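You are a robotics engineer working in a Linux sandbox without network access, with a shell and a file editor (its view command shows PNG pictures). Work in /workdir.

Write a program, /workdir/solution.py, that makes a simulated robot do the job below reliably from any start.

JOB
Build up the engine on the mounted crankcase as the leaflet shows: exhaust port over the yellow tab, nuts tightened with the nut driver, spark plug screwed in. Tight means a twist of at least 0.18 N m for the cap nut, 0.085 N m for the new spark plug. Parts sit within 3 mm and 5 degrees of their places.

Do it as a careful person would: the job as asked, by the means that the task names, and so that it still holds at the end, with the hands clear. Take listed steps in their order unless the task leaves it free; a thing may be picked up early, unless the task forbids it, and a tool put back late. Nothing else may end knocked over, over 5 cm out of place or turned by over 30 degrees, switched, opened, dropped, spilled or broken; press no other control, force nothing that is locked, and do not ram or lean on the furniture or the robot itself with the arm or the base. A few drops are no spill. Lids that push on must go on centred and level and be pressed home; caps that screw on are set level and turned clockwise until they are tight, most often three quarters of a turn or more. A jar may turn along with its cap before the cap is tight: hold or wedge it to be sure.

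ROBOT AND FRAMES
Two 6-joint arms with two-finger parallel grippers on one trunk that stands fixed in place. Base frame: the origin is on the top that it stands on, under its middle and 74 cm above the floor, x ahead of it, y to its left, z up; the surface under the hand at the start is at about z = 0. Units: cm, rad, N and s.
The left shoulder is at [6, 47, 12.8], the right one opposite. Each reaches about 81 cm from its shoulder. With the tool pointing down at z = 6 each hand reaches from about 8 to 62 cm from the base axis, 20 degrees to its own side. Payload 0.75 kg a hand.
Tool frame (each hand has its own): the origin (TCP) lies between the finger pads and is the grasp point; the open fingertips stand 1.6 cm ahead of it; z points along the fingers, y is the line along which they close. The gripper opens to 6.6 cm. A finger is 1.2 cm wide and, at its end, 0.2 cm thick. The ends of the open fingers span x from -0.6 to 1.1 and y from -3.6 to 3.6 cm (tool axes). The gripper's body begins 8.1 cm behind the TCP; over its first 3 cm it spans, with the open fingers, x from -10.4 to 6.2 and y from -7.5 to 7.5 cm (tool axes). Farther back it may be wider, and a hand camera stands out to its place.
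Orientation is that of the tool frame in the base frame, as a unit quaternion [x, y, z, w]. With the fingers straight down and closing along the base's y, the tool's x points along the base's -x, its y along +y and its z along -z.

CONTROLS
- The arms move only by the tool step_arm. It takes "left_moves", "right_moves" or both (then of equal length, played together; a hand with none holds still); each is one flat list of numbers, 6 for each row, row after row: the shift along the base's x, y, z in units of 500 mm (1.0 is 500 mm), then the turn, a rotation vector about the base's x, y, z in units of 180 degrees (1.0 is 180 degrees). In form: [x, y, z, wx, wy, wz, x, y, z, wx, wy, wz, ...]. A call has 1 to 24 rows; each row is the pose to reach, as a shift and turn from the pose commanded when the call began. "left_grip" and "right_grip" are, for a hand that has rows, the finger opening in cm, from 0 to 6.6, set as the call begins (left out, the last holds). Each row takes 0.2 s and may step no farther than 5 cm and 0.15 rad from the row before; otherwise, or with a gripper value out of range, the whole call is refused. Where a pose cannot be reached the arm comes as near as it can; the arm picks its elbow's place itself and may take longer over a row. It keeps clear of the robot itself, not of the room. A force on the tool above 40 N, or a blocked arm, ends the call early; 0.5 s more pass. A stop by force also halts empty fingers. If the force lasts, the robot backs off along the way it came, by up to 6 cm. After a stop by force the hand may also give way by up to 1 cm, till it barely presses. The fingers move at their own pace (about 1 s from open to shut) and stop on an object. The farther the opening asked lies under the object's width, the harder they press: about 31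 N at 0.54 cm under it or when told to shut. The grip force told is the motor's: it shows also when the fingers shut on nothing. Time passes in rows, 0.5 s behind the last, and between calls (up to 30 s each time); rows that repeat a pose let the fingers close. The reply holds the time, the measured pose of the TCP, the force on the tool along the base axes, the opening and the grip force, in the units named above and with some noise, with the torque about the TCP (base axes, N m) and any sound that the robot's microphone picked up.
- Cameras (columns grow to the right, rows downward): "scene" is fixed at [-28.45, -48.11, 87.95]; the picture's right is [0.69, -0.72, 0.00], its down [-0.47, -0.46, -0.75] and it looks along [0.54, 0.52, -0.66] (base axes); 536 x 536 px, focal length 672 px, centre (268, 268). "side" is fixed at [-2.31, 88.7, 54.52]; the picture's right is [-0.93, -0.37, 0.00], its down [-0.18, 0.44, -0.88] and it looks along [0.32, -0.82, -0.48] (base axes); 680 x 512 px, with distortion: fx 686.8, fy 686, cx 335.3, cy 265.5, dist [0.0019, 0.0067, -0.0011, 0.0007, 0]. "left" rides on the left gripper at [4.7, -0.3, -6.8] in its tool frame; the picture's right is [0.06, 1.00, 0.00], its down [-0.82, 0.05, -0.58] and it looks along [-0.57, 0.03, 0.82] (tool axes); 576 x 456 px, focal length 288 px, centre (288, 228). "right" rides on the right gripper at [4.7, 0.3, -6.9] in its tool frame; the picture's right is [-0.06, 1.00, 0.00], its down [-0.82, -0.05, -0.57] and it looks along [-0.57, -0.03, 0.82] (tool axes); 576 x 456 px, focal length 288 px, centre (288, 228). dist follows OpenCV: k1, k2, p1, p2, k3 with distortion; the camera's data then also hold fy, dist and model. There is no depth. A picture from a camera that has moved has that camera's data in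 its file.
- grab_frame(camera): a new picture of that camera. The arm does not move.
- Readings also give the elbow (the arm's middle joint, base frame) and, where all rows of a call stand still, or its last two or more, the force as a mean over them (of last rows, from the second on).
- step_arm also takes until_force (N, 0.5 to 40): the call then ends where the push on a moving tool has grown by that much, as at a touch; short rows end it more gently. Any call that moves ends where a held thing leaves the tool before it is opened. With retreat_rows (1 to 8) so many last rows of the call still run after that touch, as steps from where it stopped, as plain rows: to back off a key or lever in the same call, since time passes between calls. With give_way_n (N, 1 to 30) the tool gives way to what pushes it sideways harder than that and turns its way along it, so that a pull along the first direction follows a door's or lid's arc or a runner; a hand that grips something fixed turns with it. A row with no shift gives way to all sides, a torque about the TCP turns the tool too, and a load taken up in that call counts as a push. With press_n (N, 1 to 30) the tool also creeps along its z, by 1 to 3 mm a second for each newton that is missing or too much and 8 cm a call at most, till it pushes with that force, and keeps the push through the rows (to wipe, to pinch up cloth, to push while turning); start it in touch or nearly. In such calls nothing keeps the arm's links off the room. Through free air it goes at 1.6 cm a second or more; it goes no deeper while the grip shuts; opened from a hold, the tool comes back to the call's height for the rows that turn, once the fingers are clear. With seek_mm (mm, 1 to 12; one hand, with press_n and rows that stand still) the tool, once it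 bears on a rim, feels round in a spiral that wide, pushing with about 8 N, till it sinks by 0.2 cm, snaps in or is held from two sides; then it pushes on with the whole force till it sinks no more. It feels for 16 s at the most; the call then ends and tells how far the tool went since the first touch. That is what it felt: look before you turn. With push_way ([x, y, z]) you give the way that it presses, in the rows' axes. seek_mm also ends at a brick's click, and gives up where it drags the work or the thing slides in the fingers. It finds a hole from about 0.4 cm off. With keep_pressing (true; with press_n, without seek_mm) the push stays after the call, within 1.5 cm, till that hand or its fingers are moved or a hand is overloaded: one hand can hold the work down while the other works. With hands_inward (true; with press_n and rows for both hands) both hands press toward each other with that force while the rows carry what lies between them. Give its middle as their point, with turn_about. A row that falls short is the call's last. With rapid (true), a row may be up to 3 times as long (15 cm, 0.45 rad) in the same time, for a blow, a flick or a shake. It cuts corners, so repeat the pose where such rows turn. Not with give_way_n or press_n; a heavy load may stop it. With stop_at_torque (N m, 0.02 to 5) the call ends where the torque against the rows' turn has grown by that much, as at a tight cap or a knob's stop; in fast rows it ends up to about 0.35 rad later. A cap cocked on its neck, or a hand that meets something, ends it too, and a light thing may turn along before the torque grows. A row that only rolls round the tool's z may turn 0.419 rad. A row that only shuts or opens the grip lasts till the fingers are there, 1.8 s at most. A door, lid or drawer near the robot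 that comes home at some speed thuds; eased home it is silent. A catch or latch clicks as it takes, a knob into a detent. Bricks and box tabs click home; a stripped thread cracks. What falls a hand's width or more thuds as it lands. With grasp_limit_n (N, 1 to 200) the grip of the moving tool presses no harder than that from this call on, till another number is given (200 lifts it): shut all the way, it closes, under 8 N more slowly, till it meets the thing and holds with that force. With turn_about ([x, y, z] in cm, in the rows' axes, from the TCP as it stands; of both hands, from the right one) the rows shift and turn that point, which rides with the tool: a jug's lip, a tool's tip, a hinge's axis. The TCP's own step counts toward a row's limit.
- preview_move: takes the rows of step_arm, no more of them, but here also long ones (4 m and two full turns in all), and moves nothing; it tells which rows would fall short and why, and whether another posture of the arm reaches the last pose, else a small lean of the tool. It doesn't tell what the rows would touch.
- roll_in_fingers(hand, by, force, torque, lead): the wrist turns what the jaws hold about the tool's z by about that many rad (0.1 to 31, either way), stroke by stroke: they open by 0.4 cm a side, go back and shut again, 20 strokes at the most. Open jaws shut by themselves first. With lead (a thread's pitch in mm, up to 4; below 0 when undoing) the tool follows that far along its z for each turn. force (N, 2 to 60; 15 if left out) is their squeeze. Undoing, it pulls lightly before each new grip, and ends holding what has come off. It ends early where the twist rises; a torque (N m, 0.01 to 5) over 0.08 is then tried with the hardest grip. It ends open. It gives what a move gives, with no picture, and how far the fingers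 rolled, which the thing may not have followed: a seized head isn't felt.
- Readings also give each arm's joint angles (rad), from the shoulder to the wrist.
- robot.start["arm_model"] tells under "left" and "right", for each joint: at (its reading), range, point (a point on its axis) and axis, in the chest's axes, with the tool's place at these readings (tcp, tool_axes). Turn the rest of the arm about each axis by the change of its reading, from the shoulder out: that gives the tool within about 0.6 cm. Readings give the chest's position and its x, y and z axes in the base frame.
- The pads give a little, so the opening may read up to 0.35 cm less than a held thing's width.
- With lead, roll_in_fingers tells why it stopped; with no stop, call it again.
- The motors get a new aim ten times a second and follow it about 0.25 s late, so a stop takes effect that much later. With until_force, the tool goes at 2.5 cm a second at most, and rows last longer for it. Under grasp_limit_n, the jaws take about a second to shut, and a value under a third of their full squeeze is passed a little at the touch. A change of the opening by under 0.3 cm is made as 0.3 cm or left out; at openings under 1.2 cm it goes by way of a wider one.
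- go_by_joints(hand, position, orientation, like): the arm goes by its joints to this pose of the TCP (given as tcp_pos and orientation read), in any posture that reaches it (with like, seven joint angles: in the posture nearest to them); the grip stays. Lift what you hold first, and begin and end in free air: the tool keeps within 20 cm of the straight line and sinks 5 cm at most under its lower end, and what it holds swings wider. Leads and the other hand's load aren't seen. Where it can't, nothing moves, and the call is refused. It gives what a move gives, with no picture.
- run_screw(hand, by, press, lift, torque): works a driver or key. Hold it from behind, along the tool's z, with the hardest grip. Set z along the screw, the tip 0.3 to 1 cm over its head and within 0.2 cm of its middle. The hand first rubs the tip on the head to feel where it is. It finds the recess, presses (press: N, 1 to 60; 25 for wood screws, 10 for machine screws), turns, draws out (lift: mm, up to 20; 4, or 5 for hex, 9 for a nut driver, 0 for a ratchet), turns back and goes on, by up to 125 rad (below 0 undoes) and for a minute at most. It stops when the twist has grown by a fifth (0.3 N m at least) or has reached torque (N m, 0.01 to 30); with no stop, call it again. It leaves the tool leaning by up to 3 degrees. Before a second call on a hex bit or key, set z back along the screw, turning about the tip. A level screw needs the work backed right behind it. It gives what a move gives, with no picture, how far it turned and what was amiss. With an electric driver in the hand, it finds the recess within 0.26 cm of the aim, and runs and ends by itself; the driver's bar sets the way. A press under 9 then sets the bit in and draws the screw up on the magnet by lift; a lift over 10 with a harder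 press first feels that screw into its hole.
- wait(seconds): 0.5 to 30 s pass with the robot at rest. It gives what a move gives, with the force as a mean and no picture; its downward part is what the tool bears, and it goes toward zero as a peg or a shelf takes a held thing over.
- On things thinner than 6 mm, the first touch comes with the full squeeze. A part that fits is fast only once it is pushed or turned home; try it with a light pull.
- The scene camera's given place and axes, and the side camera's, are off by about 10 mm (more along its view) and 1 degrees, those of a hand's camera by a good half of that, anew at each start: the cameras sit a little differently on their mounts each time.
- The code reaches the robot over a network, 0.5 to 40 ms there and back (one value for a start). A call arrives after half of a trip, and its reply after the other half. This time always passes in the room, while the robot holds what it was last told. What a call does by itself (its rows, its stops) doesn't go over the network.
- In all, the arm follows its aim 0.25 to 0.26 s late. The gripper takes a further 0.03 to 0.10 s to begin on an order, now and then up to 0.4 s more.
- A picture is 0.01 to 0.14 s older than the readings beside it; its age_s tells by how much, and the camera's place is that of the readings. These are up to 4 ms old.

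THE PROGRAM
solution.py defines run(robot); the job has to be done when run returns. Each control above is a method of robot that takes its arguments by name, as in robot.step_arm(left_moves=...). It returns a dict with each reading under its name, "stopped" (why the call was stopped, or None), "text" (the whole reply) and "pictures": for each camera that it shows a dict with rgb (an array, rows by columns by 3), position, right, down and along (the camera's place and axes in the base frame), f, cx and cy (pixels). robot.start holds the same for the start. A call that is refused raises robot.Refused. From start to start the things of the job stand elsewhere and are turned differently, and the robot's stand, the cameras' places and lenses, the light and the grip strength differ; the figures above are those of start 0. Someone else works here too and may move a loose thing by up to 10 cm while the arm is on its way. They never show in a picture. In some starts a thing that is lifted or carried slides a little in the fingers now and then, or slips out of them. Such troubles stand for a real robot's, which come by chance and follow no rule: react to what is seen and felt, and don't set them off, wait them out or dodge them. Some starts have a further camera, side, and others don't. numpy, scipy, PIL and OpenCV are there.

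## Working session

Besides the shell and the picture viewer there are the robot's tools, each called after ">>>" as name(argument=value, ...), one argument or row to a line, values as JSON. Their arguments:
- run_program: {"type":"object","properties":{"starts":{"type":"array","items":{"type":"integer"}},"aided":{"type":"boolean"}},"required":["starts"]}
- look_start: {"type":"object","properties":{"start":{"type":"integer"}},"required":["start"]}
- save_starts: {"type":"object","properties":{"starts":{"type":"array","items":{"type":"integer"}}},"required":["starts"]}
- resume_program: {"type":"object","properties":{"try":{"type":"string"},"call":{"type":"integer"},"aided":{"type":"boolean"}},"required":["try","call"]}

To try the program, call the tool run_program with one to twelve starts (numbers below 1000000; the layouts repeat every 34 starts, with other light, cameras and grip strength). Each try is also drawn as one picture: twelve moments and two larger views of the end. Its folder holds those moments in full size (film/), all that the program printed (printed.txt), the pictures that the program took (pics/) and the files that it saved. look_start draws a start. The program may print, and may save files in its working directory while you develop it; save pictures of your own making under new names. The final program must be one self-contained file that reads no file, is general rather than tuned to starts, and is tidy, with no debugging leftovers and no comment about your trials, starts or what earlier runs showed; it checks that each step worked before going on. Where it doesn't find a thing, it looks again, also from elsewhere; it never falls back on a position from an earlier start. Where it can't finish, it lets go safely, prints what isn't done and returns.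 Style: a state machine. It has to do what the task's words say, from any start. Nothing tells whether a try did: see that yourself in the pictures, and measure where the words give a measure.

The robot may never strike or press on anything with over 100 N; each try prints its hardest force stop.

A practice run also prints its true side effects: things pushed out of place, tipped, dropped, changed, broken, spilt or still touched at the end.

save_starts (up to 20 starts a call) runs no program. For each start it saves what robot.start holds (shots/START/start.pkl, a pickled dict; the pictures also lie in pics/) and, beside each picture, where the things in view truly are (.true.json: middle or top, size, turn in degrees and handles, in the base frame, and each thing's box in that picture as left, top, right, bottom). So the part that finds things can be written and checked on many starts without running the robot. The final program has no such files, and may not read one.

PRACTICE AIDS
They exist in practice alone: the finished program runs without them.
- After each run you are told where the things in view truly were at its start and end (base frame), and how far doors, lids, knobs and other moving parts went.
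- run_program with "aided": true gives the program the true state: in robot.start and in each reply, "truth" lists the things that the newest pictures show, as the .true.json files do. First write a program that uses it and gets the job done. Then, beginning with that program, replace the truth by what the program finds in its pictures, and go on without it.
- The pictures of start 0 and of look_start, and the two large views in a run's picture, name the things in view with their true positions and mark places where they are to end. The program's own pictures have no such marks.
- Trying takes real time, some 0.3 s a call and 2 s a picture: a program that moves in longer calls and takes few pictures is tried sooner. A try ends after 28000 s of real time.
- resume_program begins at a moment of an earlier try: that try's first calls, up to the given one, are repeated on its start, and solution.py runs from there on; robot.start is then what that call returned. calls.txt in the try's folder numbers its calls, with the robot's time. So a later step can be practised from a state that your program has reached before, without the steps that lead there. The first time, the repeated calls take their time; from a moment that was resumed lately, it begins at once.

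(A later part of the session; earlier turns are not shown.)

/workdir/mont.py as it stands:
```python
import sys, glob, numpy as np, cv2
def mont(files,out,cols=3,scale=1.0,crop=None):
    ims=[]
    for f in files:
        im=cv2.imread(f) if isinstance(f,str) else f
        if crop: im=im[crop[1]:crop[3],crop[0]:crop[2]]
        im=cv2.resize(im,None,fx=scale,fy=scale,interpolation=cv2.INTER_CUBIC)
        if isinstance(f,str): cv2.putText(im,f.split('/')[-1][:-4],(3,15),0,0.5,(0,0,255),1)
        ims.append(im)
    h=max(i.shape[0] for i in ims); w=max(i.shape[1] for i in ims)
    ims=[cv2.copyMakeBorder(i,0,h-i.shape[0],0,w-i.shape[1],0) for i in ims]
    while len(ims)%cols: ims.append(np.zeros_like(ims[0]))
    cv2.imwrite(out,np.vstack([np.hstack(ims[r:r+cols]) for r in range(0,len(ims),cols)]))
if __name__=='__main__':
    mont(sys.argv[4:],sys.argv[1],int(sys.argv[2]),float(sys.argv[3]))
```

View /workdir/view/m.png

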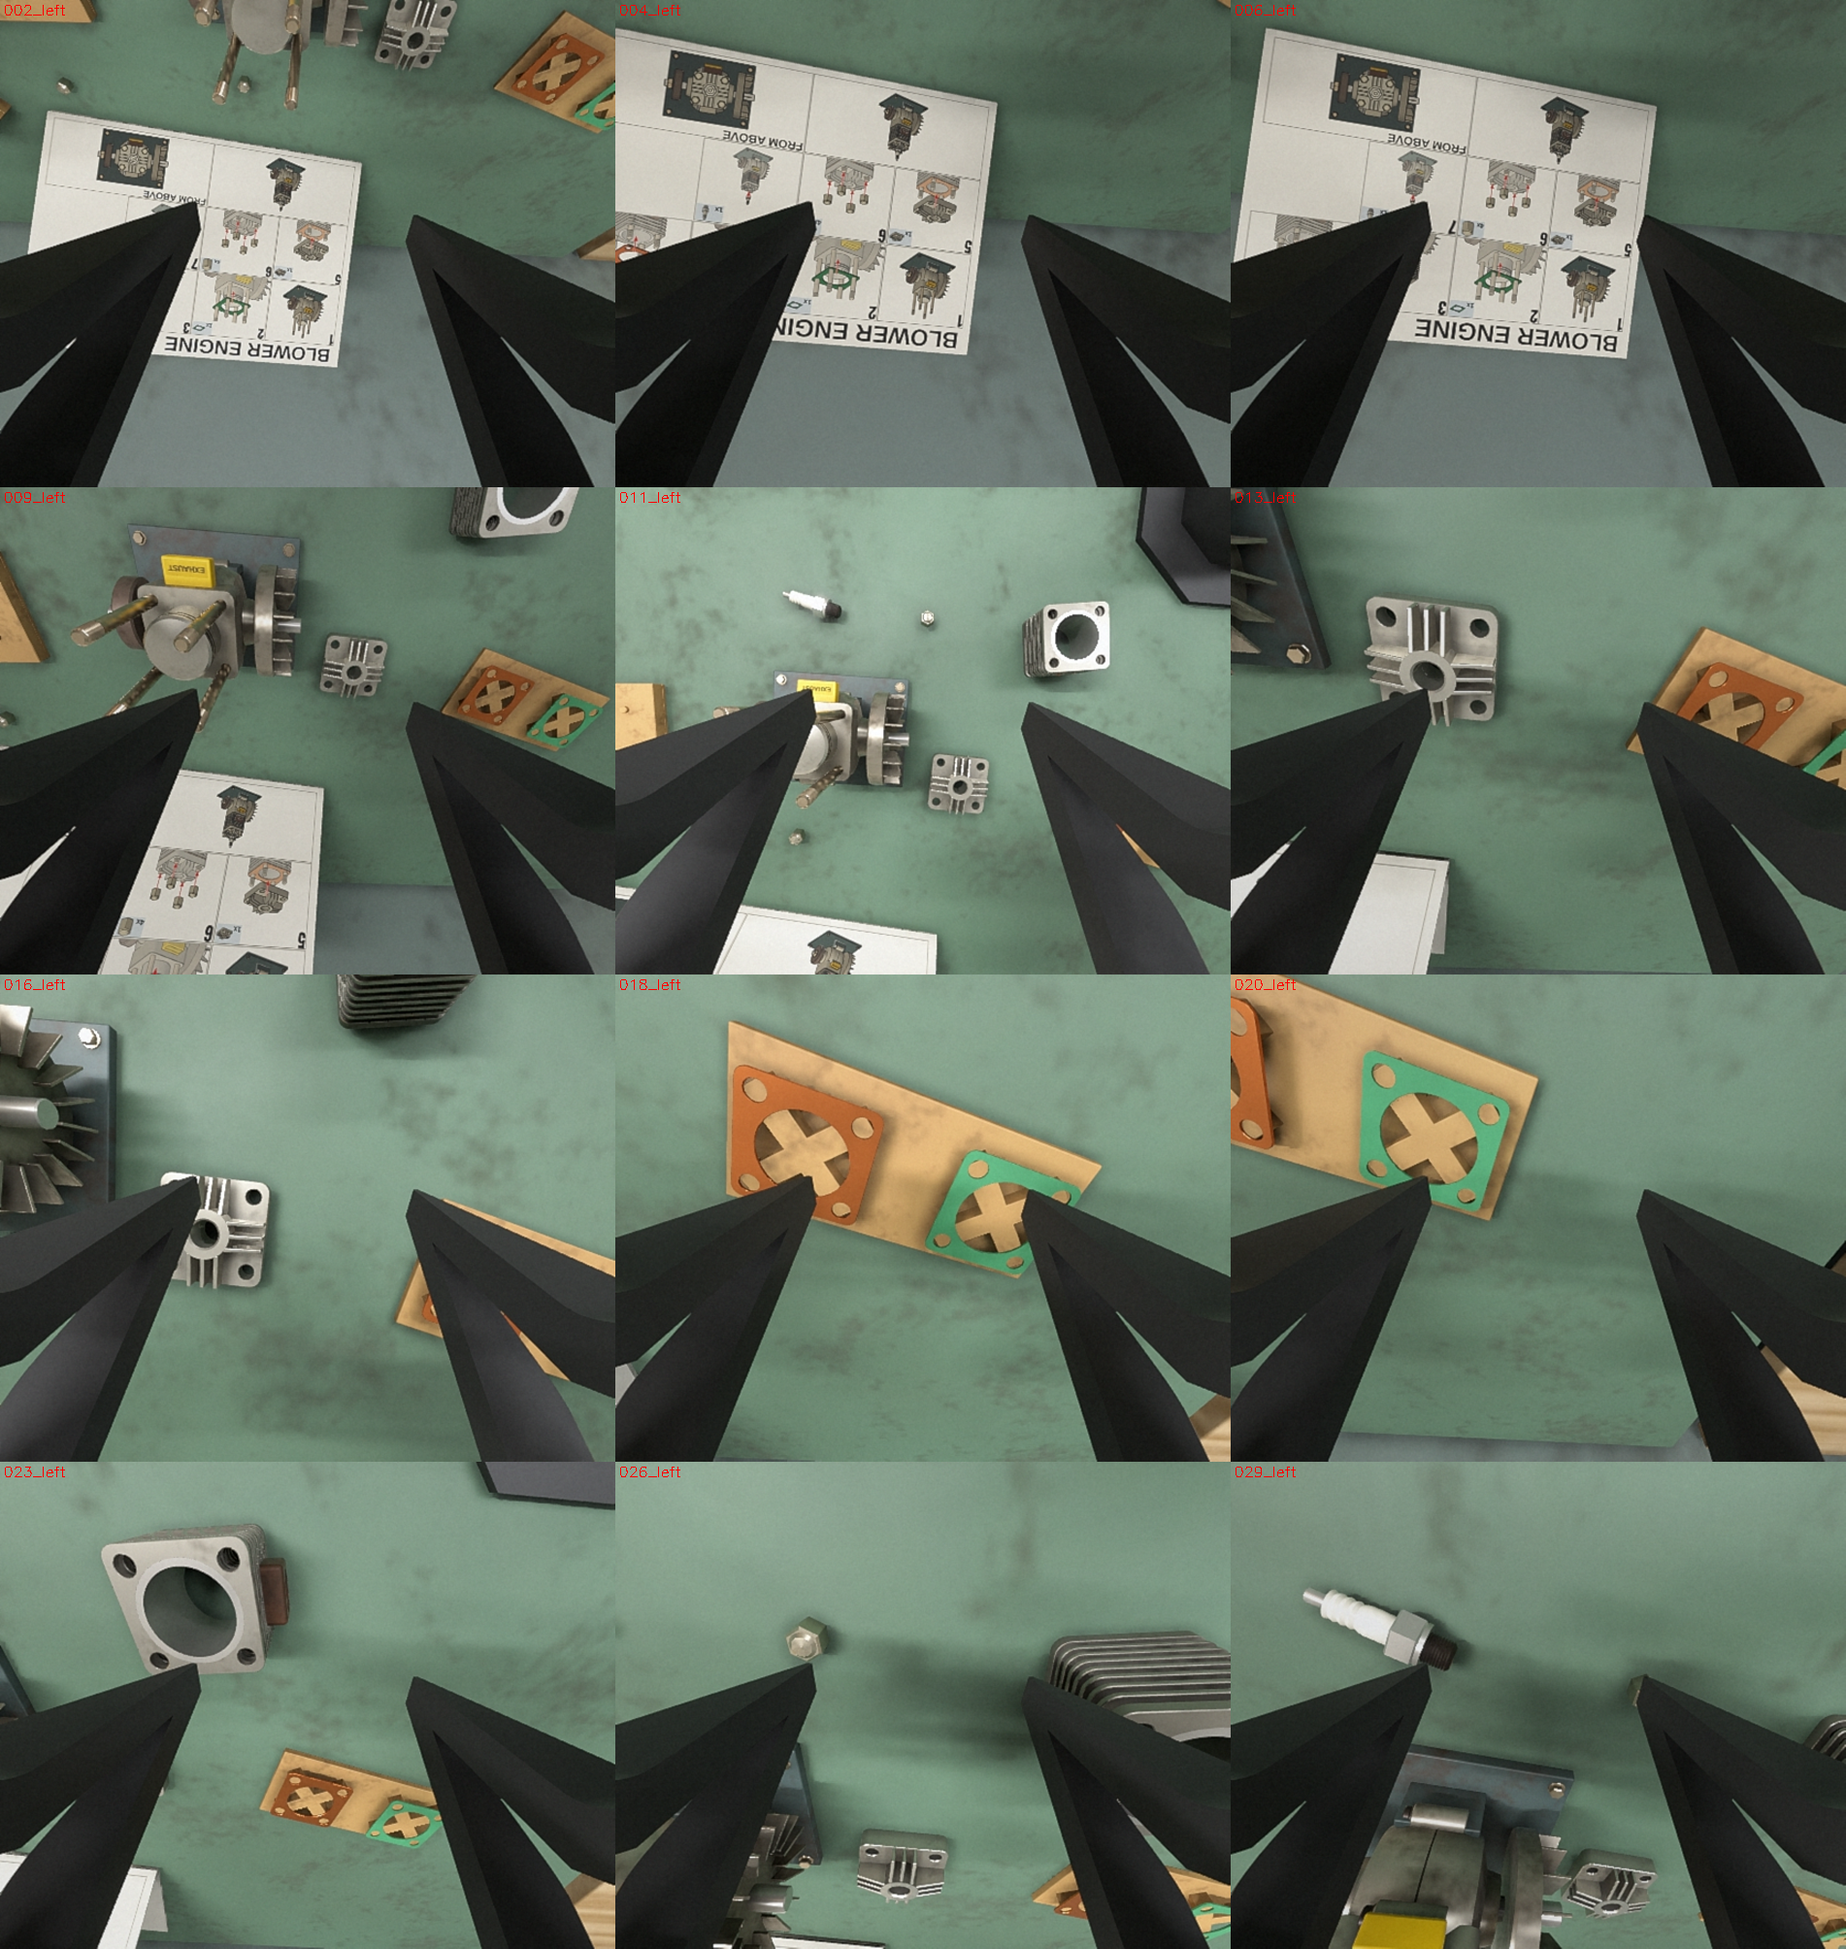

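```bash
cd /workdir; mkdir -p dev; cat > dev/kin.py <<'E'
import numpy as np, time, pickle
from scipy.spatial.transform import Rotation as Rot
def Rz(a): c,s=np.cos(a),np.sin(a); return np.array([[c,-s,0],[s,c,0],[0,0,1.]])
def Ry(a): c,s=np.cos(a),np.sin(a); return np.array([[c,0,s],[0,1.,0],[-s,0,c]])
def Rx(a): c,s=np.cos(a),np.sin(a); return np.array([[1.,0,0],[0,c,-s],[0,s,c]])
UP=np.hypot(30,6); OFF=np.arctan2(6,30); FORE=30.; HAND=19.97
LO=np.array([-3.054,-1.815,0.035,-3.054,-1.8326,-3.054]); HI=np.array([3.054,1.2217,3.1067,3.054,2.199,3.054])
def sgn(side): return -1 if side=='left' else 1
def shoulder(side): return np.array([6,-47*sgn(side),12.8])
def fk(side,q):
    s=sgn(side); A=Rz(s*q[0])
    w=shoulder(side)+A@(UP*np.array([np.sin(q[1]+OFF),0,np.cos(q[1]+OFF)])+FORE*np.array([np.sin(q[1]+q[2]),0,np.cos(q[1]+q[2])]))
    R=A@Ry(q[1]+q[2])@Rz(s*q[3])@Ry(q[4])@Rz(s*q[5])
    return w+HAND*R[:,2],R
def ik(side,p,R,near=None):
    s=sgn(side); w=p-HAND*R[:,2]-shoulder(side)
    a=np.arctan2(w[1],w[0]); r=np.hypot(w[0],w[1]); d=np.hypot(r,w[2])
    c=(d*d-UP*UP-FORE*FORE)/(2*UP*FORE)
    if abs(c)>1: return None
    e=np.arccos(c); u=np.arctan2(r,w[2])-np.arctan2(FORE*np.sin(e),UP+FORE*c)
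    M=(Rz(a)@Ry(u+e)).T@R
    q=np.array([s*a,u-OFF,e+OFF,s*np.arctan2(M[1,2],M[0,2]),np.arccos(np.clip(M[2,2],-1,1)),s*np.arctan2(M[2,1],-M[2,0])])
    return q
def ok(q,m=0.05): return q is not None and np.all(q>LO+m) and np.all(q<HI-m) and q[2]>0.4
def q6(o,side): return np.array(o[side+'_joint angles'])[[0,1,3,4,5,6]]
def down(yaw=0,pitch=0,roll=0):
    return Rz(np.radians(yaw))@Ry(np.radians(pitch))@Rx(np.radians(roll))@Ry(np.pi)
def rv(R): return Rot.from_matrix(R).as_rotvec()
def ex(w): return Rot.from_rotvec(w).as_matrix()
def meas(o,side): return np.array(o[side+'_tcp_pos']),Rot.from_quat(o[side+'_orientation']).as_matrix()
class Arm:
    def __init__(s, robot, side, log):
        s.r=robot; s.side=side; s.log=log
        s.p,s.R=meas(robot.start,side); s.o=robot.start
    def rows(s,p,R,hold=2,v=3.5,wmax=0.14):
        d=np.array(p,float)-s.p; w=rv(R@s.R.T)
        n=max(1,int(np.ceil(max(np.linalg.norm(d)/v,np.linalg.norm(w)/wmax))))
        n=min(n,24)
        rows=[np.r_[d*k/n/50,w*k/n/np.pi] for k in range(1,n+1)]
        good=all(ok(ik(s.side,s.p+d*k/n,ex(w*k/n)@s.R)) for k in range(1,n+1))
        return rows+[rows[-1]]*min(hold,24-n),good
    def go(s,p,R=None,grip=None,hold=2,v=3.5,quiet=False,**kw):
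        R=s.R if R is None else R
        p=np.array(p,float)
        rows,good=s.rows(p,R,hold,v)
        if not good:
            print('unreachable',s.side,p); return None
        a={s.side+'_moves':[float(x) for r in rows for x in r]}
        if grip is not None: a[s.side+'_grip']=grip
        t=time.time()
        o=s.r.step_arm(**a,**kw)
        s.p=p; s.R=R; s.o=o
        s.log.append(dict(kind='move',side=s.side,p=p,R=R,o=o))
        if o['stopped']: s.p,s.R=meas(o,s.side)
        if not quiet or o['stopped']: print('go',s.side,np.round(p,2),'->',o[s.side+'_tcp_pos'],o[s.side+'_wrist_force'],o['stopped'],'t',o['time'],round(time.time()-t,2))
        return o
    def snap(s,cam=None,tag=None):
        o=s.r.grab_frame(camera=cam or s.side)
        s.log.append(dict(kind='pic',side=s.side,cam=cam or s.side,pic=o['pictures'][cam or s.side],o=s.o,truth=o.get('truth'),tag=tag))
        return o
E
python3 - <<'E'
import sys; sys.path.insert(0,'/workdir/dev')
from kin import *
for i in range(0,34,4):
    s=pickle.load(open(f'shots/{i}/start.pkl','rb'))
    for side in ['left','right']:
        p,R=fk(side,q6(s,side)); p2,R2=meas(s,side)
        c=s['pictures'][side]; Rc=np.array([c['right'],c['down'],c['along']]).T
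        print(i,side,np.round(p-p2,2),np.round(np.degrees(rv(R@R2.T)),2),np.round(ik(side,p2,R2)-q6(s,side),4), np.round(R2.T@(c['position']-p2),2), np.round(np.degrees(rv(R2.T@Rc)),2))
E
cat > solution.py <<'E'
import sys; sys.path.insert(0,'/workdir/dev')
from kin import *
def run(robot):
    t0=time.time(); print('wall',t0)
    log=[]; rng=np.random.default_rng(5)
    L=Arm(robot,'left',log); R=Arm(robot,'right',log)
    L.go([25,45,30],down()); R.go([25,-45,30],down())
    L.snap('scene')
    for A in (L,R):
        s=-sgn(A.side)
        n=0
        while n<26:
            p=np.array([rng.uniform(12,36),s*rng.uniform(0,36),rng.uniform(21,28)])
            Rr=down(rng.uniform(-75,75)-s*25,rng.uniform(0,35),rng.uniform(-15,15))
            if not A.rows(p,Rr)[1] or np.linalg.norm(rv(Rr@A.R.T))>2: continue
            hit=p+Rr@np.array([-.57,0,.82])*p[2]/-(Rr@np.array([-.57,0,.82]))[2]
            if not(15<hit[0]<50 and -10<s*hit[1]<30): continue
            A.go(p,Rr); A.snap(); n+=1
        A.go([25,s*45,30],down())
    pickle.dump(log,open('log.pkl','wb'))
    print('wall',time.time(),time.time()-t0)
E
```

```text
0 left [ 0.01 -0.03  0.01] [ 0.05  0.05 -0.11] [-0.0008 -0.0017  0.0019  0.0003 -0.0014  0.0012] [ 4.57 -0.38 -6.93] [-28.23 -26.45  83.5 ]
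0 right [ 0.02 -0.    0.05] [-0.01  0.08  0.04] [ 0.     -0.0019  0.0035  0.0001 -0.003   0.0007] [ 4.54  0.35 -6.86] [-26.89 -28.46  90.03]
4 left [ 0.04 -0.05  0.06] [-0.14 -0.13 -0.14] [-0.0001 -0.0003  0.0023  0.0002  0.0014  0.0024] [ 4.58 -0.36 -6.92] [-28.   -26.53  83.69]
4 right [-0.02  0.02 -0.03] [-0.12  0.09  0.05] [-0.0004 -0.0036  0.0051 -0.0004 -0.0041  0.0003] [ 4.55  0.37 -6.85] [-26.64 -28.59  90.26]
8 left [ 0.01 -0.03  0.04] [-0.03  0.12 -0.11] [ 0.0009 -0.0021  0.0041 -0.002  -0.0029  0.0024] [ 4.86 -0.28 -6.94] [-28.07 -26.42  83.65]
8 right [ 0.04  0.01 -0.03] [-0.1   0.02  0.  ] [ 0.0004 -0.0046  0.0071  0.0006 -0.0042  0.0007] [ 4.76  0.13 -6.84] [-26.92 -28.63  90.17]
12 left [-0.02 -0.04 -0.04] [ 0.07  0.02 -0.06] [-0.0009 -0.002   0.002   0.0003 -0.0013  0.0002] [ 4.6  -0.38 -6.92] [-28.13 -26.43  83.56]
12 right [ 0.06  0.01 -0.07] [-0.13  0.13 -0.06] [ 0.0016 -0.0031  0.0022 -0.0009 -0.002   0.0004] [ 4.57  0.33 -6.88] [-26.84 -28.49  90.23]
16 left [ 0.04 -0.07 -0.08] [ 0.03  0.18 -0.04] [ 0.0011 -0.0051  0.0053 -0.0027 -0.0022  0.0008] [ 4.72 -0.4  -6.9 ] [-27.96 -26.27  83.64]
16 right [0.03 0.02 0.  ] [ 0.09 -0.03 -0.06] [ 0.0006 -0.0001  0.0002 -0.0007  0.0014 -0.0006] [ 4.64  0.2  -6.82] [-26.88 -28.5   90.25]
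20 left [ 0.02 -0.02 -0.03] [-0.01  0.07  0.02] [ 0.0005 -0.0012  0.0004 -0.0009  0.     -0.0001] [ 4.58 -0.28 -6.91] [-27.98 -26.54  83.61]
20 right [ 0.02 -0.03  0.03] [0.07 0.08 0.  ] [ 0.0021 -0.0017  0.0026 -0.0012 -0.0023  0.0018] [ 4.65  0.39 -6.84] [-26.83 -28.46  90.32]
24 left [-0.02 -0.06 -0.01] [ 0.04  0.08 -0.11] [-0.001  -0.0024  0.003  -0.0005 -0.0021  0.0008] [ 4.68 -0.43 -6.94] [-28.15 -26.34  83.57]
24 right [ 0.09  0.   -0.04] [-0.05  0.   -0.06] [ 0.0015 -0.0025  0.0025  0.0004 -0.0008  0.0006] [ 4.52  0.23 -6.85] [-26.9  -28.52  90.19]
28 left [ 0.03 -0.03  0.05] [-0.12 -0.02 -0.06] [ 0.0005 -0.0012  0.004  -0.0007 -0.0007  0.0012] [ 4.65 -0.45 -6.91] [-28.09 -26.34  83.57]
28 right [ 0.03  0.04 -0.05] [-0.08  0.12 -0.  ] [ 0.0003 -0.0029  0.0018 -0.0007 -0.0013  0.0001] [ 4.53  0.29 -6.85] [-26.78 -28.49  90.17]
32 left [ 0.02 -0.06 -0.03] [-0.07  0.13 -0.15] [ 0.0009 -0.0025  0.0027 -0.0028 -0.0002  0.0026] [ 4.63 -0.39 -6.94] [-28.11 -26.4   83.62]
32 right [-0.01  0.04 -0.03] [-0.1  -0.    0.15] [-0.0012 -0.0019  0.0015  0.001  -0.0011  0.0017] [ 4.55  0.3  -6.83] [-26.98 -28.61  90.1 ]
```

>>> run_program(
  starts=[0,3,7,12],
  aided=true,
)

```text
start 0: the program ran to its end; ended at 137 s after 109 calls; force stops 0; side effects: none; picture: runs/005_start0/film.png
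truly, at the start (base frame, cm): green base gasket middle [41.8, 45.0, 1.6], turned -106.0 degrees; finned cylinder barrel middle [21.7, 29.5, 2.7], turned -172.0 degrees; copper head gasket middle [39.2, 35.7, 1.6], turned -106.0 degrees; cylinder head middle [37.0, 19.9, 1.3], turned -3.0 degrees; cap nut middle [19.9, 15.5, 0.7], turned -175.0 degrees; cap nut middle [43.9, 2.9, 0.7], turned 83.0 degrees; cap nut middle [46.0, -18.4, 0.7], turned -121.0 degrees; cap nut middle [35.0, -23.4, 2.3], turned 154.0 degrees; new spark plug middle [19.3, 3.8, 1.0], turned -14.0 degrees; teal nut driver middle [48.4, -32.5, 8.5], turned -63.0 degrees; gasket rest middle [40.5, 40.3, 0.8], turned -106.0 degrees; nut driver stand middle [48.4, -32.5, 2.0], turned -63.0 degrees; peg board middle [33.9, -19.7, 1.0], turned -86.0 degrees
truly, at the end (base frame, cm): green base gasket middle [41.8, 45.0, 1.6], turned -106.0 degrees; finned cylinder barrel middle [21.7, 29.5, 2.7], turned -172.0 degrees; copper head gasket middle [39.2, 35.7, 1.6], turned -106.0 degrees; cylinder head middle [37.0, 19.9, 1.3], turned -3.0 degrees; cap nut middle [19.9, 15.5, 0.7], turned -175.0 degrees; cap nut middle [43.9, 2.9, 0.7], turned 83.0 degrees; cap nut middle [46.0, -18.4, 0.7], turned -121.0 degrees; cap nut middle [35.0, -23.4, 2.3], turned 154.0 degrees; new spark plug middle [19.3, 3.8, 1.0], turned -14.0 degrees; teal nut driver middle [48.4, -32.5, 8.5], turned -63.0 degrees; gasket rest middle [40.5, 40.3, 0.8], turned -106.0 degrees; nut driver stand middle [48.4, -32.5, 2.0], turned -63.0 degrees; peg board middle [33.9, -19.7, 1.0], turned -86.0 degrees
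.25] -> [23.58, -9.02, 26.99] [-5.6, -11.1, -8.0] None t 75.2 4.74
go right [ 16.42 -14.56  26.19] -> [16.47, -14.0, 25.29] [4.1, 8.2, 2.2] None t 77.1 2.45
go right [ 22.21 -13.91  25.77] -> [21.92, -13.84, 25.69] [-5.6, -9.8, -7.4] None t 78.4 1.66
go right [ 13.62 -13.21  27.63] -> [13.82, -12.8, 26.83] [5.0, 11.1, 5.6] None t 80.5 3.39
go right [ 25.61 -28.96  22.82] -> [25.82, -28.64, 22.84] [4.5, 4.1, 1.6] None t 82.7 3.05
go right [ 15.14 -18.52  22.75] -> [15.16, -18.98, 22.9] [-3.9, -8.1, -3.0] None t 84.6 2.44
go right [27.76 -6.85 23.61] -> [27.61, -7.08, 23.42] [-8.5, -15.3, -8.3] None t 86.9 3.52
go right [ 31.39 -24.    24.43] -> [31.37, -23.68, 23.76] [5.9, 7.1, 3.8] None t 90.3 5.52
go right [24.37 -2.46 25.12] -> [24.35, -2.59, 24.88] [-3.3, -6.5, -2.5] None t 93.2 4.78
go right [ 19.98 -20.99  25.09] -> [20.13, -20.75, 24.67] [6.0, 8.2, 3.4] None t 95.3 3.53
go right [ 24.53 -26.54  21.54] -> [24.19, -26.68, 21.52] [-7.8, -4.6, -4.2] None t 97.1 2.99
go right [18.13 -2.59 23.19] -> [18.17, -2.6, 22.93] [-3.5, -15.3, -8.4] None t 99.6 3.19
go right [ 13.59 -12.56  24.67] -> [13.7, -12.18, 23.88] [4.8, 10.7, 4.8] None t 101.7 3.13
go right [ 33.52 -16.89  22.67] -> [33.41, -16.68, 22.67] [1.6, 3.3, 5.0] None t 105.1 5.21
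go right [ 17.07 -23.76  26.75] -> [17.29, -23.68, 26.47] [2.6, 7.9, 5.3] None t 107.2 3.2
go right [ 22.15 -19.83  26.45] -> [21.99, -19.97, 26.34] [-6.4, -7.8, -6.8] None t 109.7 3.51
go right [ 27.6  -20.97  27.62] -> [27.83, -20.52, 26.82] [7.0, 7.4, 5.3] None t 112.2 3.82
go right [ 19.81 -16.31  22.2 ] -> [19.71, -16.46, 22.0] [-3.2, -8.8, -3.7] None t 115.4 3.53
go right [22.99 -3.82 21.26] -> [22.72, -3.98, 21.13] [-6.3, -12.3, -4.8] None t 117.3 2.53
go right [ 25.56 -20.75  27.26] -> [25.71, -20.24, 26.63] [6.6, 9.7, 4.7] None t 119.8 3.61
go right [22.99 -5.47 22.97] -> [23.06, -5.64, 22.57] [-5.4, -13.6, -6.5] None t 122.6 3.53
go right [ 17.61 -19.14  27.97] -> [17.71, -18.92, 27.5] [7.0, 7.2, 4.3] None t 125.9 3.96
go right [ 26.42 -19.55  24.64] -> [26.24, -19.65, 24.79] [-0.3, 0.3, 2.8] None t 127.4 2.06
go right [ 34.98 -23.53  26.79] -> [34.71, -23.53, 26.61] [-6.9, -5.1, -5.0] None t 130.2 3.62
go right [ 14.47 -24.55  27.25] -> [14.74, -24.49, 26.94] [5.3, 3.9, 2.6] None t 132.7 3.26
go right [ 24.92 -27.5   21.82] -> [24.58, -27.72, 21.91] [-7.2, -5.2, -3.6] None t 134.8 3.05
go right [ 25. -45.  30.] -> [24.89, -44.95, 29.83] [2.6, 0.9, 1.2] None t 137.0 3.24
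wall 1798179759.3342502 255.95763564109802

start 3: the program ran to its end; ended at 139 s after 109 calls; force stops 0; side effects: none; picture: runs/005_start3/film.png
truly, at the start (base frame, cm): green base gasket middle [39.0, 33.4, 1.6], turned -121.0 degrees; finned cylinder barrel middle [35.7, 8.4, 2.7], turned 10.0 degrees; copper head gasket middle [34.1, 25.2, 1.6], turned -121.0 degrees; cylinder head middle [15.5, 16.4, 1.3], turned 13.0 degrees; cap nut middle [32.1, -27.3, 2.3], turned -102.0 degrees; cap nut middle [26.8, -26.4, 0.7], turned 136.0 degrees; cap nut middle [40.8, -8.9, 0.7], turned 7.0 degrees; cap nut middle [23.7, -5.8, 0.7], turned 46.0 degrees; new spark plug middle [15.8, -5.5, 1.0], turned -148.0 degrees; peg board middle [36.3, -22.5, 1.0], turned -102.0 degrees; gasket rest middle [36.6, 29.3, 0.8], turned -121.0 degrees; teal nut driver middle [28.9, -46.3, 8.5], turned -91.0 degrees; engine leaflet middle [62.0, -8.0, 13.3], turned -93.0 degrees; nut driver stand middle [28.9, -46.3, 2.0], turned -91.0 degrees
truly, at the end (base frame, cm): green base gasket middle [39.0, 33.4, 1.6], turned -121.0 degrees; finned cylinder barrel middle [35.7, 8.4, 2.7], turned 10.0 degrees; copper head gasket middle [34.1, 25.2, 1.6], turned -121.0 degrees; cylinder head middle [15.5, 16.4, 1.3], turned 13.0 degrees; cap nut middle [32.1, -27.3, 2.3], turned -102.0 degrees; cap nut middle [26.8, -26.4, 0.7], turned 136.0 degrees; cap nut middle [40.8, -8.9, 0.7], turned 7.0 degrees; cap nut middle [23.7, -5.8, 0.7], turned 46.0 degrees; new spark plug middle [15.8, -5.5, 1.0], turned -148.0 degrees; teal nut driver middle [28.9, -46.3, 8.5], turned -91.0 degrees; nut driver stand middle [28.9, -46.3, 2.0], turned -91.0 degrees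; gasket rest middle [36.6, 29.3, 0.8], turned -121.0 degrees; peg board middle [36.3, -22.5, 1.0], turned -102.0 degrees
3 -8.96 27.25] -> [23.44, -9.54, 27.47] [-4.5, -11.0, -7.7] None t 77.6 4.19
go right [ 16.42 -14.56  26.19] -> [16.43, -14.27, 25.71] [3.2, 11.0, 4.9] None t 79.5 2.85
go right [ 22.21 -13.91  25.77] -> [21.91, -14.13, 26.19] [-6.2, -9.8, -6.2] None t 80.8 1.99
go right [ 13.62 -13.21  27.63] -> [13.86, -13.1, 27.3] [5.3, 11.6, 5.1] None t 83.0 2.88
go right [ 25.61 -28.96  22.82] -> [25.67, -29.06, 23.07] [3.0, 3.0, 3.1] None t 85.1 3.52
go right [ 15.14 -18.52  22.75] -> [15.08, -19.03, 23.16] [-2.9, -5.3, -2.6] None t 87.0 2.89
go right [27.76 -6.85 23.61] -> [27.75, -7.11, 23.93] [-8.0, -13.9, -8.5] None t 89.3 3.7
go right [ 31.39 -24.    24.43] -> [31.57, -23.84, 24.1] [8.1, 8.2, 4.1] None t 92.7 5.52
go right [24.37 -2.46 25.12] -> [24.26, -2.82, 25.05] [-4.4, -8.4, -1.7] None t 95.6 4.52
go right [ 19.98 -20.99  25.09] -> [20.25, -20.84, 25.08] [6.1, 6.7, 2.9] None t 97.7 2.57
go right [ 24.53 -26.54  21.54] -> [24.1, -26.62, 22.14] [-8.3, -4.9, -3.8] None t 99.4 2.88
go right [18.13 -2.59 23.19] -> [18.1, -2.9, 23.29] [-4.1, -14.5, -8.6] None t 102.0 3.31
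go right [ 13.59 -12.56  24.67] -> [13.57, -12.4, 24.3] [3.7, 9.2, 3.7] None t 104.1 3.28
go right [ 33.52 -16.89  22.67] -> [33.34, -16.9, 23.12] [1.6, 5.0, 4.6] None t 107.4 4.07
go right [ 17.07 -23.76  26.75] -> [17.17, -23.56, 26.93] [3.9, 7.4, 5.3] None t 109.5 3.11
go right [ 22.15 -19.83  26.45] -> [21.89, -20.15, 26.98] [-5.5, -7.9, -5.7] None t 112.1 3.45
go right [ 27.6  -20.97  27.62] -> [27.78, -20.72, 27.33] [8.2, 9.1, 5.7] None t 114.6 3.06
go right [ 19.81 -16.31  22.2 ] -> [19.71, -16.6, 22.69] [-2.4, -5.9, -2.3] None t 117.7 4.66
go right [22.99 -3.82 21.26] -> [22.6, -4.21, 21.44] [-7.4, -10.4, -4.5] None t 119.6 2.63
go right [ 25.56 -20.75  27.26] -> [25.47, -20.34, 26.94] [6.5, 9.3, 4.1] None t 122.2 3.05
go right [22.99 -5.47 22.97] -> [23.0, -5.8, 23.22] [-6.4, -15.3, -8.5] None t 124.9 3.42
go right [ 17.61 -19.14  27.97] -> [17.8, -18.97, 27.86] [6.2, 7.3, 4.3] None t 128.2 4.27
go right [ 26.42 -19.55  24.64] -> [26.36, -19.8, 25.4] [0.3, -0.7, 4.5] None t 129.7 2.13
go right [ 34.98 -23.53  26.79] -> [34.76, -23.71, 27.11] [-8.1, -4.9, -6.4] None t 132.5 3.99
go right [ 14.47 -24.55  27.25] -> [14.94, -24.65, 27.57] [6.2, 5.2, 3.6] None t 135.0 3.92
go right [ 24.92 -27.5   21.82] -> [24.53, -27.8, 22.31] [-6.4, -4.9, -3.5] None t 137.1 3.43
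go right [ 25. -45.  30.] -> [25.01, -45.38, 30.12] [1.8, 2.6, -1.9] None t 139.2 3.41
wall 1798179761.271045 260.6939468383789

start 7: the program ran to its end; ended at 138 s after 109 calls; force stops 0; side effects: none; picture: runs/005_start7/film.png
truly, at the start (base frame, cm): green base gasket middle [29.3, 39.0, 1.6], turned -51.0 degrees; finned cylinder barrel middle [46.1, 4.5, 2.7], turned -79.0 degrees; copper head gasket middle [35.3, 31.5, 1.6], turned -51.0 degrees; cylinder head middle [10.6, 29.6, 1.3], turned 30.0 degrees; cap nut middle [36.1, -6.0, 0.7], turned -52.0 degrees; cap nut middle [27.0, 12.3, 1.5], turned -165.0 degrees; cap nut middle [26.7, -6.6, 0.7], turned -43.0 degrees; cap nut middle [40.4, -25.2, 0.7], turned -136.0 degrees; new spark plug middle [51.1, -7.7, 1.0], turned 57.0 degrees; teal nut driver middle [36.7, -40.3, 8.5], turned -107.0 degrees; nut driver stand middle [36.7, -40.3, 2.0], turned -107.0 degrees; gasket rest middle [32.3, 35.3, 0.8], turned -51.0 degrees; peg board middle [33.7, -24.2, 1.0], turned -68.0 degrees; engine leaflet middle [66.8, 16.3, 13.3], turned -90.0 degrees
truly, at the end (base frame, cm): green base gasket middle [29.3, 39.0, 1.6], turned -51.0 degrees; finned cylinder barrel middle [46.1, 4.5, 2.7], turned -79.0 degrees; copper head gasket middle [35.3, 31.5, 1.6], turned -51.0 degrees; cylinder head middle [10.6, 29.6, 1.3], turned 30.0 degrees; cap nut middle [36.1, -6.0, 0.7], turned -52.0 degrees; cap nut middle [27.0, 12.3, 1.5], turned -165.0 degrees; cap nut middle [26.7, -6.6, 0.7], turned -43.0 degrees; cap nut middle [40.4, -25.2, 0.7], turned -136.0 degrees; new spark plug middle [51.1, -7.7, 1.0], turned 57.0 degrees; teal nut driver middle [36.7, -40.3, 8.5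], turned -107.0 degrees; nut driver stand middle [36.7, -40.3, 2.0], turned -107.0 degrees; gasket rest middle [32.3, 35.3, 0.8], turned -51.0 degrees; peg board middle [33.7, -24.2, 1.0], turned -68.0 degrees
3 -8.96 27.25] -> [23.66, -9.01, 27.13] [-4.1, -10.4, -5.6] None t 76.0 3.87
go right [ 16.42 -14.56  26.19] -> [16.54, -14.11, 25.48] [2.8, 9.5, 3.4] None t 78.0 2.69
go right [ 22.21 -13.91  25.77] -> [22.07, -13.9, 25.64] [-4.5, -8.5, -5.6] None t 79.3 2.1
go right [ 13.62 -13.21  27.63] -> [13.84, -12.81, 26.82] [5.4, 10.3, 4.4] None t 81.4 3.16
go right [ 25.61 -28.96  22.82] -> [25.73, -28.8, 22.62] [3.9, 2.7, 2.3] None t 83.6 3.23
go right [ 15.14 -18.52  22.75] -> [14.96, -18.77, 22.77] [-2.3, -7.2, -2.2] None t 85.5 2.2
go right [27.76 -6.85 23.61] -> [27.62, -6.97, 23.33] [-7.2, -13.0, -6.8] None t 87.9 3.89
go right [ 31.39 -24.    24.43] -> [31.46, -23.63, 23.69] [6.2, 8.3, 4.4] None t 91.2 5.36
go right [24.37 -2.46 25.12] -> [24.4, -2.8, 24.77] [-3.9, -8.1, -3.8] None t 94.2 4.45
go right [ 19.98 -20.99  25.09] -> [20.04, -20.96, 24.62] [4.7, 5.6, 3.9] None t 96.3 3.27
go right [ 24.53 -26.54  21.54] -> [24.2, -26.65, 21.53] [-7.2, -4.5, -3.5] None t 98.1 2.63
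go right [18.13 -2.59 23.19] -> [17.97, -2.7, 22.98] [-3.1, -13.1, -6.2] None t 100.6 3.96
go right [ 13.59 -12.56  24.67] -> [13.6, -12.31, 23.9] [3.9, 9.5, 3.9] None t 102.8 2.91
go right [ 33.52 -16.89  22.67] -> [33.33, -16.76, 22.66] [1.8, 4.8, 3.2] None t 106.1 4.71
go right [ 17.07 -23.76  26.75] -> [16.95, -23.5, 26.49] [2.1, 6.4, 5.5] None t 108.2 2.95
go right [ 22.15 -19.83  26.45] -> [21.93, -19.9, 26.36] [-4.1, -7.5, -5.1] None t 110.8 2.95
go right [ 27.6  -20.97  27.62] -> [27.73, -20.55, 26.9] [5.5, 7.5, 3.1] None t 113.3 3.01
go right [ 19.81 -16.31  22.2 ] -> [19.71, -16.41, 22.09] [-2.7, -8.6, -4.4] None t 116.5 4.13
go right [22.99 -3.82 21.26] -> [22.63, -3.93, 21.01] [-5.6, -9.5, -4.0] None t 118.4 2.58
go right [ 25.56 -20.75  27.26] -> [25.55, -20.34, 26.59] [5.2, 8.6, 4.1] None t 121.0 2.63
go right [22.99 -5.47 22.97] -> [22.89, -5.45, 22.71] [-6.3, -14.4, -6.9] None t 123.7 3.85
go right [ 17.61 -19.14  27.97] -> [17.73, -18.97, 27.52] [5.4, 5.8, 4.3] None t 127.1 4.3
go right [ 26.42 -19.55  24.64] -> [26.19, -19.53, 24.81] [0.6, 0.2, 4.2] None t 128.6 2.53
go right [ 34.98 -23.53  26.79] -> [34.67, -23.47, 26.75] [-6.9, -5.4, -6.7] None t 131.4 4.13
go right [ 14.47 -24.55  27.25] -> [14.75, -24.61, 27.07] [6.3, 6.0, 4.4] None t 133.9 4.0
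go right [ 24.92 -27.5   21.82] -> [24.54, -27.52, 21.96] [-6.2, -5.2, -3.1] None t 136.1 3.14
go right [ 25. -45.  30.] -> [25.04, -44.91, 29.7] [2.0, 1.1, 0.0] None t 138.2 3.59
wall 1798179768.7805803 263.29095554351807

start 12: the program ran to its end; ended at 142 s after 109 calls; force stops 0; side effects: none; picture: runs/005_start12/film.png
truly, at the start (base frame, cm): green base gasket middle [34.7, 29.3, 1.6], turned -90.0 degrees; finned cylinder barrel middle [37.7, -15.2, 2.7], turned 165.0 degrees; copper head gasket middle [34.7, 19.7, 1.6], turned -90.0 degrees; cylinder head middle [37.0, 6.3, 1.3], turned -96.0 degrees; cap nut middle [23.4, -29.4, 0.7], turned 18.0 degrees; cap nut middle [28.1, -32.9, 2.3], turned -130.0 degrees; cap nut middle [19.0, -24.3, 0.7], turned -74.0 degrees; cap nut middle [27.4, -20.6, 0.7], turned 18.0 degrees; new spark plug middle [16.6, -4.0, 1.0], turned 161.0 degrees; gasket rest middle [34.7, 24.5, 0.8], turned -90.0 degrees; peg board middle [31.0, -30.0, 1.0], turned -90.0 degrees; engine leaflet middle [56.9, 2.2, 13.3], turned -93.0 degrees; teal nut driver middle [32.4, -44.5, 8.5], turned -100.0 degrees; nut driver stand middle [32.4, -44.5, 2.0], turned -100.0 degrees
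truly, at the end (base frame, cm): green base gasket middle [34.7, 29.3, 1.6], turned -90.0 degrees; finned cylinder barrel middle [37.7, -15.2, 2.7], turned 165.0 degrees; copper head gasket middle [34.7, 19.7, 1.6], turned -90.0 degrees; cylinder head middle [37.0, 6.3, 1.3], turned -96.0 degrees; cap nut middle [23.4, -29.4, 0.7], turned 18.0 degrees; cap nut middle [28.1, -32.9, 2.3], turned -130.0 degrees; cap nut middle [19.0, -24.3, 0.7], turned -74.0 degrees; cap nut middle [27.4, -20.6, 0.7], turned 18.0 degrees; new spark plug middle [16.6, -4.0, 1.0], turned 161.0 degrees; teal nut driver middle [32.4, -44.5, 8.5], turned -100.0 degrees; nut driver stand middle [32.4, -44.5, 2.0], turned -100.0 degrees; peg board middle [31.0, -30.0, 1.0], turned -90.0 degrees; gasket rest middle [34.7, 24.5, 0.8], turned -90.0 degrees
 -> [23.47, -9.14, 27.36] [-5.1, -11.6, -8.7] None t 79.4 4.99
go right [ 16.42 -14.56  26.19] -> [16.55, -14.23, 26.07] [4.2, 10.6, 5.2] None t 81.4 2.66
go right [ 22.21 -13.91  25.77] -> [22.01, -14.3, 26.06] [-5.1, -10.2, -7.6] None t 82.8 1.78
go right [ 13.62 -13.21  27.63] -> [13.79, -12.96, 27.32] [5.3, 11.1, 4.8] None t 84.9 3.33
go right [ 25.61 -28.96  22.82] -> [25.7, -29.01, 23.31] [4.3, 3.2, 1.2] None t 87.1 2.24
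go right [ 15.14 -18.52  22.75] -> [15.04, -19.16, 23.12] [-4.2, -7.6, -3.6] None t 89.1 3.04
go right [27.76 -6.85 23.61] -> [27.72, -7.18, 23.72] [-7.8, -15.5, -9.0] None t 91.5 3.7
go right [ 31.39 -24.    24.43] -> [31.56, -23.82, 24.12] [6.2, 7.0, 3.7] None t 94.8 5.62
go right [24.37 -2.46 25.12] -> [24.32, -2.95, 25.04] [-3.4, -8.0, -4.1] None t 97.8 4.59
go right [ 19.98 -20.99  25.09] -> [20.09, -20.92, 25.07] [5.0, 6.4, 3.2] None t 100.0 3.48
go right [ 24.53 -26.54  21.54] -> [24.17, -26.84, 21.9] [-7.0, -3.9, -4.0] None t 101.8 2.55
go right [18.13 -2.59 23.19] -> [18.14, -2.94, 23.37] [-1.2, -11.5, -5.9] None t 104.3 3.78
go right [ 13.59 -12.56  24.67] -> [13.74, -12.37, 24.42] [4.8, 10.4, 4.6] None t 106.5 2.59
go right [ 33.52 -16.89  22.67] -> [33.37, -16.94, 23.11] [1.9, 5.0, 4.7] None t 109.9 4.12
go right [ 17.07 -23.76  26.75] -> [17.11, -23.71, 27.16] [2.4, 7.7, 5.6] None t 112.0 3.13
go right [ 22.15 -19.83  26.45] -> [22.03, -20.02, 26.81] [-5.8, -8.5, -7.3] None t 114.6 3.04
go right [ 27.6  -20.97  27.62] -> [27.73, -20.78, 27.52] [6.6, 8.7, 6.1] None t 117.2 3.59
go right [ 19.81 -16.31  22.2 ] -> [19.75, -16.67, 22.53] [-3.4, -11.7, -4.6] None t 120.4 3.81
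go right [22.99 -3.82 21.26] -> [22.82, -4.28, 21.49] [-5.1, -7.2, -3.7] None t 122.3 2.51
go right [ 25.56 -20.75  27.26] -> [25.64, -20.27, 27.16] [5.8, 8.8, 5.5] None t 124.9 3.77
go right [22.99 -5.47 22.97] -> [22.99, -5.7, 23.23] [-6.4, -16.1, -9.2] None t 127.7 3.38
go right [ 17.61 -19.14  27.97] -> [17.77, -19.12, 28.01] [6.0, 5.5, 4.7] None t 131.1 4.4
go right [ 26.42 -19.55  24.64] -> [26.26, -19.79, 25.54] [1.3, 0.9, 4.3] None t 132.6 2.28
go right [ 34.98 -23.53  26.79] -> [34.72, -23.69, 27.01] [-8.3, -6.3, -6.9] None t 135.4 2.88
go right [ 14.47 -24.55  27.25] -> [14.93, -24.65, 27.73] [6.1, 6.3, 4.9] None t 138.0 3.26
go right [ 24.92 -27.5   21.82] -> [24.63, -27.6, 22.3] [-8.0, -5.7, -4.9] None t 140.2 3.28
go right [ 25. -45.  30.] -> [24.85, -45.05, 30.33] [1.5, 1.4, -0.5] None t 142.3 3.44
wall 1798179764.6462948 259.7842860221863
```

```bash
cd /workdir; python3 mont.py view/m.png 5 0.66 $(ls runs/005_start3/pics/*_left.png | sed -n 2,11p) $(ls runs/005_start3/pics/*_right.png | sed -n 2,11p); cat > dev/ba.py <<'E'
import sys; sys.path.insert(0,'/workdir/dev')
from kin import *
import cv2
from scipy.optimize import least_squares
from scipy.sparse import lil_matrix
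def campose(c): 
    R=np.array([c['right'],c['down'],c['along']]).T
    u,_,vt=np.linalg.svd(R); return np.array(c['position'],float),u@vt
def finger_mask(pics):
    g=np.median(np.array([cv2.cvtColor(p['rgb'],cv2.COLOR_RGB2GRAY) for p in pics]),0)
    m=(g<75).astype(np.uint8); return cv2.dilate(m,np.ones((13,13),np.uint8))
def build(run):
    log=pickle.load(open(run+'/log.pkl','rb'))
    V=[e for e in log if e['kind']=='pic' and e['cam'] in('left','right')]
    masks={s:finger_mask([e['pic'] for e in V if e['cam']==s]) for s in('left','right')}
    sift=cv2.SIFT_create(contrastThreshold=0.012,enable_precise_upscale=True)
    for e in V:
        g=cv2.cvtColor(e['pic']['rgb'],cv2.COLOR_RGB2GRAY)
        k,d=sift.detectAndCompute(g,1-masks[e['cam']])
        e['uv']=np.array([x.pt for x in k]); e['d']=d; e['p'],e['R']=campose(e['pic'])
    return V
if __name__=='__main__':
    run=sys.argv[1]; V=build(run); print([len(e['uv']) for e in V])
    bf=cv2.BFMatcher(); K=np.array([[288,0,287.5],[0,288,227.5],[0,0,1.]])
    par={}
    def find(a):
        while par.setdefault(a,a)!=a: par[a]=par[par[a]]; a=par[a]
        return a
    for i in range(len(V)):
        for j in range(i):
            a,b=V[i],V[j]
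            m=[x for x,y in bf.knnMatch(a['d'],b['d'],k=2) if x.distance<0.72*y.distance]
            if len(m)<15: continue
            ia=np.array([x.queryIdx for x in m]); ib=np.array([x.trainIdx for x in m])
            E,inl=cv2.findEssentialMat(a['uv'][ia],b['uv'][ib],K,cv2.RANSAC,0.999,0.8)
            if inl is None or inl.sum()<12: continue
            for u,v in zip(ia[inl.ravel()>0],ib[inl.ravel()>0]): par[find((i,u))]=find((j,v))
    tr={}
    for a in list(par): tr.setdefault(find(a),[]).append(a)
    tr=[t for t in tr.values() if len(set(i for i,_ in t))==len(t) and len(t)>=3]
    X=[];obs=[]
    for t in tr:
        A=np.zeros((3,3));b=np.zeros(3)
        for i,u in t:
            d=V[i]['R']@np.r_[(V[i]['uv'][u]-[287.5,227.5])/288,1]; d/=np.linalg.norm(d)
            M=np.eye(3)-np.outer(d,d); A+=M; b+=M@V[i]['p']
        if np.linalg.eigvalsh(A)[0]<0.02: continue
        x=np.linalg.solve(A,b)
        if not(-6<x[2]<30): continue
        for i,u in t: obs.append((i,len(X),*V[i]['uv'][u]))
        X.append(x)
    X=np.array(X);obs=np.array(obs); print(len(X),len(obs))
    pickle.dump(dict(X=X,obs=obs,V=[{k:e[k] for k in('p','R','o','cam')} for e in V]),open(run+'/tracks.pkl','wb'))
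E
for s in 0 3 7 12; do python3 dev/ba.py runs/005_start$s; done
```

```text
[794, 922, 761, 671, 756, 725, 674, 686, 833, 756, 708, 866, 864, 687, 582, 892, 730, 623, 683, 658, 765, 586, 539, 663, 815, 816, 974, 1129, 1104, 1024, 665, 722, 818, 784, 1077, 767, 568, 1177, 695, 720, 1210, 694, 771, 611, 989, 843, 1041, 908, 827, 1188, 709, 726]
1218 6570
[507, 570, 544, 460, 561, 461, 690, 624, 575, 495, 620, 538, 794, 547, 435, 601, 557, 446, 614, 490, 572, 497, 473, 459, 477, 515, 809, 836, 944, 778, 624, 738, 868, 674, 750, 742, 666, 692, 846, 719, 858, 766, 803, 662, 754, 745, 861, 720, 745, 840, 770, 635]
1118 6093
[774, 726, 963, 991, 851, 1024, 805, 927, 936, 774, 838, 945, 788, 565, 713, 1025, 876, 813, 1105, 677, 907, 571, 611, 698, 837, 983, 562, 628, 666, 470, 416, 409, 478, 498, 510, 426, 447, 520, 424, 478, 685, 449, 510, 292, 520, 361, 590, 457, 551, 630, 537, 417]
1435 8520
[711, 857, 542, 854, 733, 702, 861, 693, 926, 564, 707, 866, 1055, 855, 675, 730, 686, 654, 903, 521, 818, 773, 661, 799, 865, 891, 809, 868, 815, 759, 534, 568, 648, 629, 661, 718, 615, 706, 636, 669, 919, 602, 554, 651, 717, 558, 711, 672, 750, 693, 685, 429]
1629 9862
```

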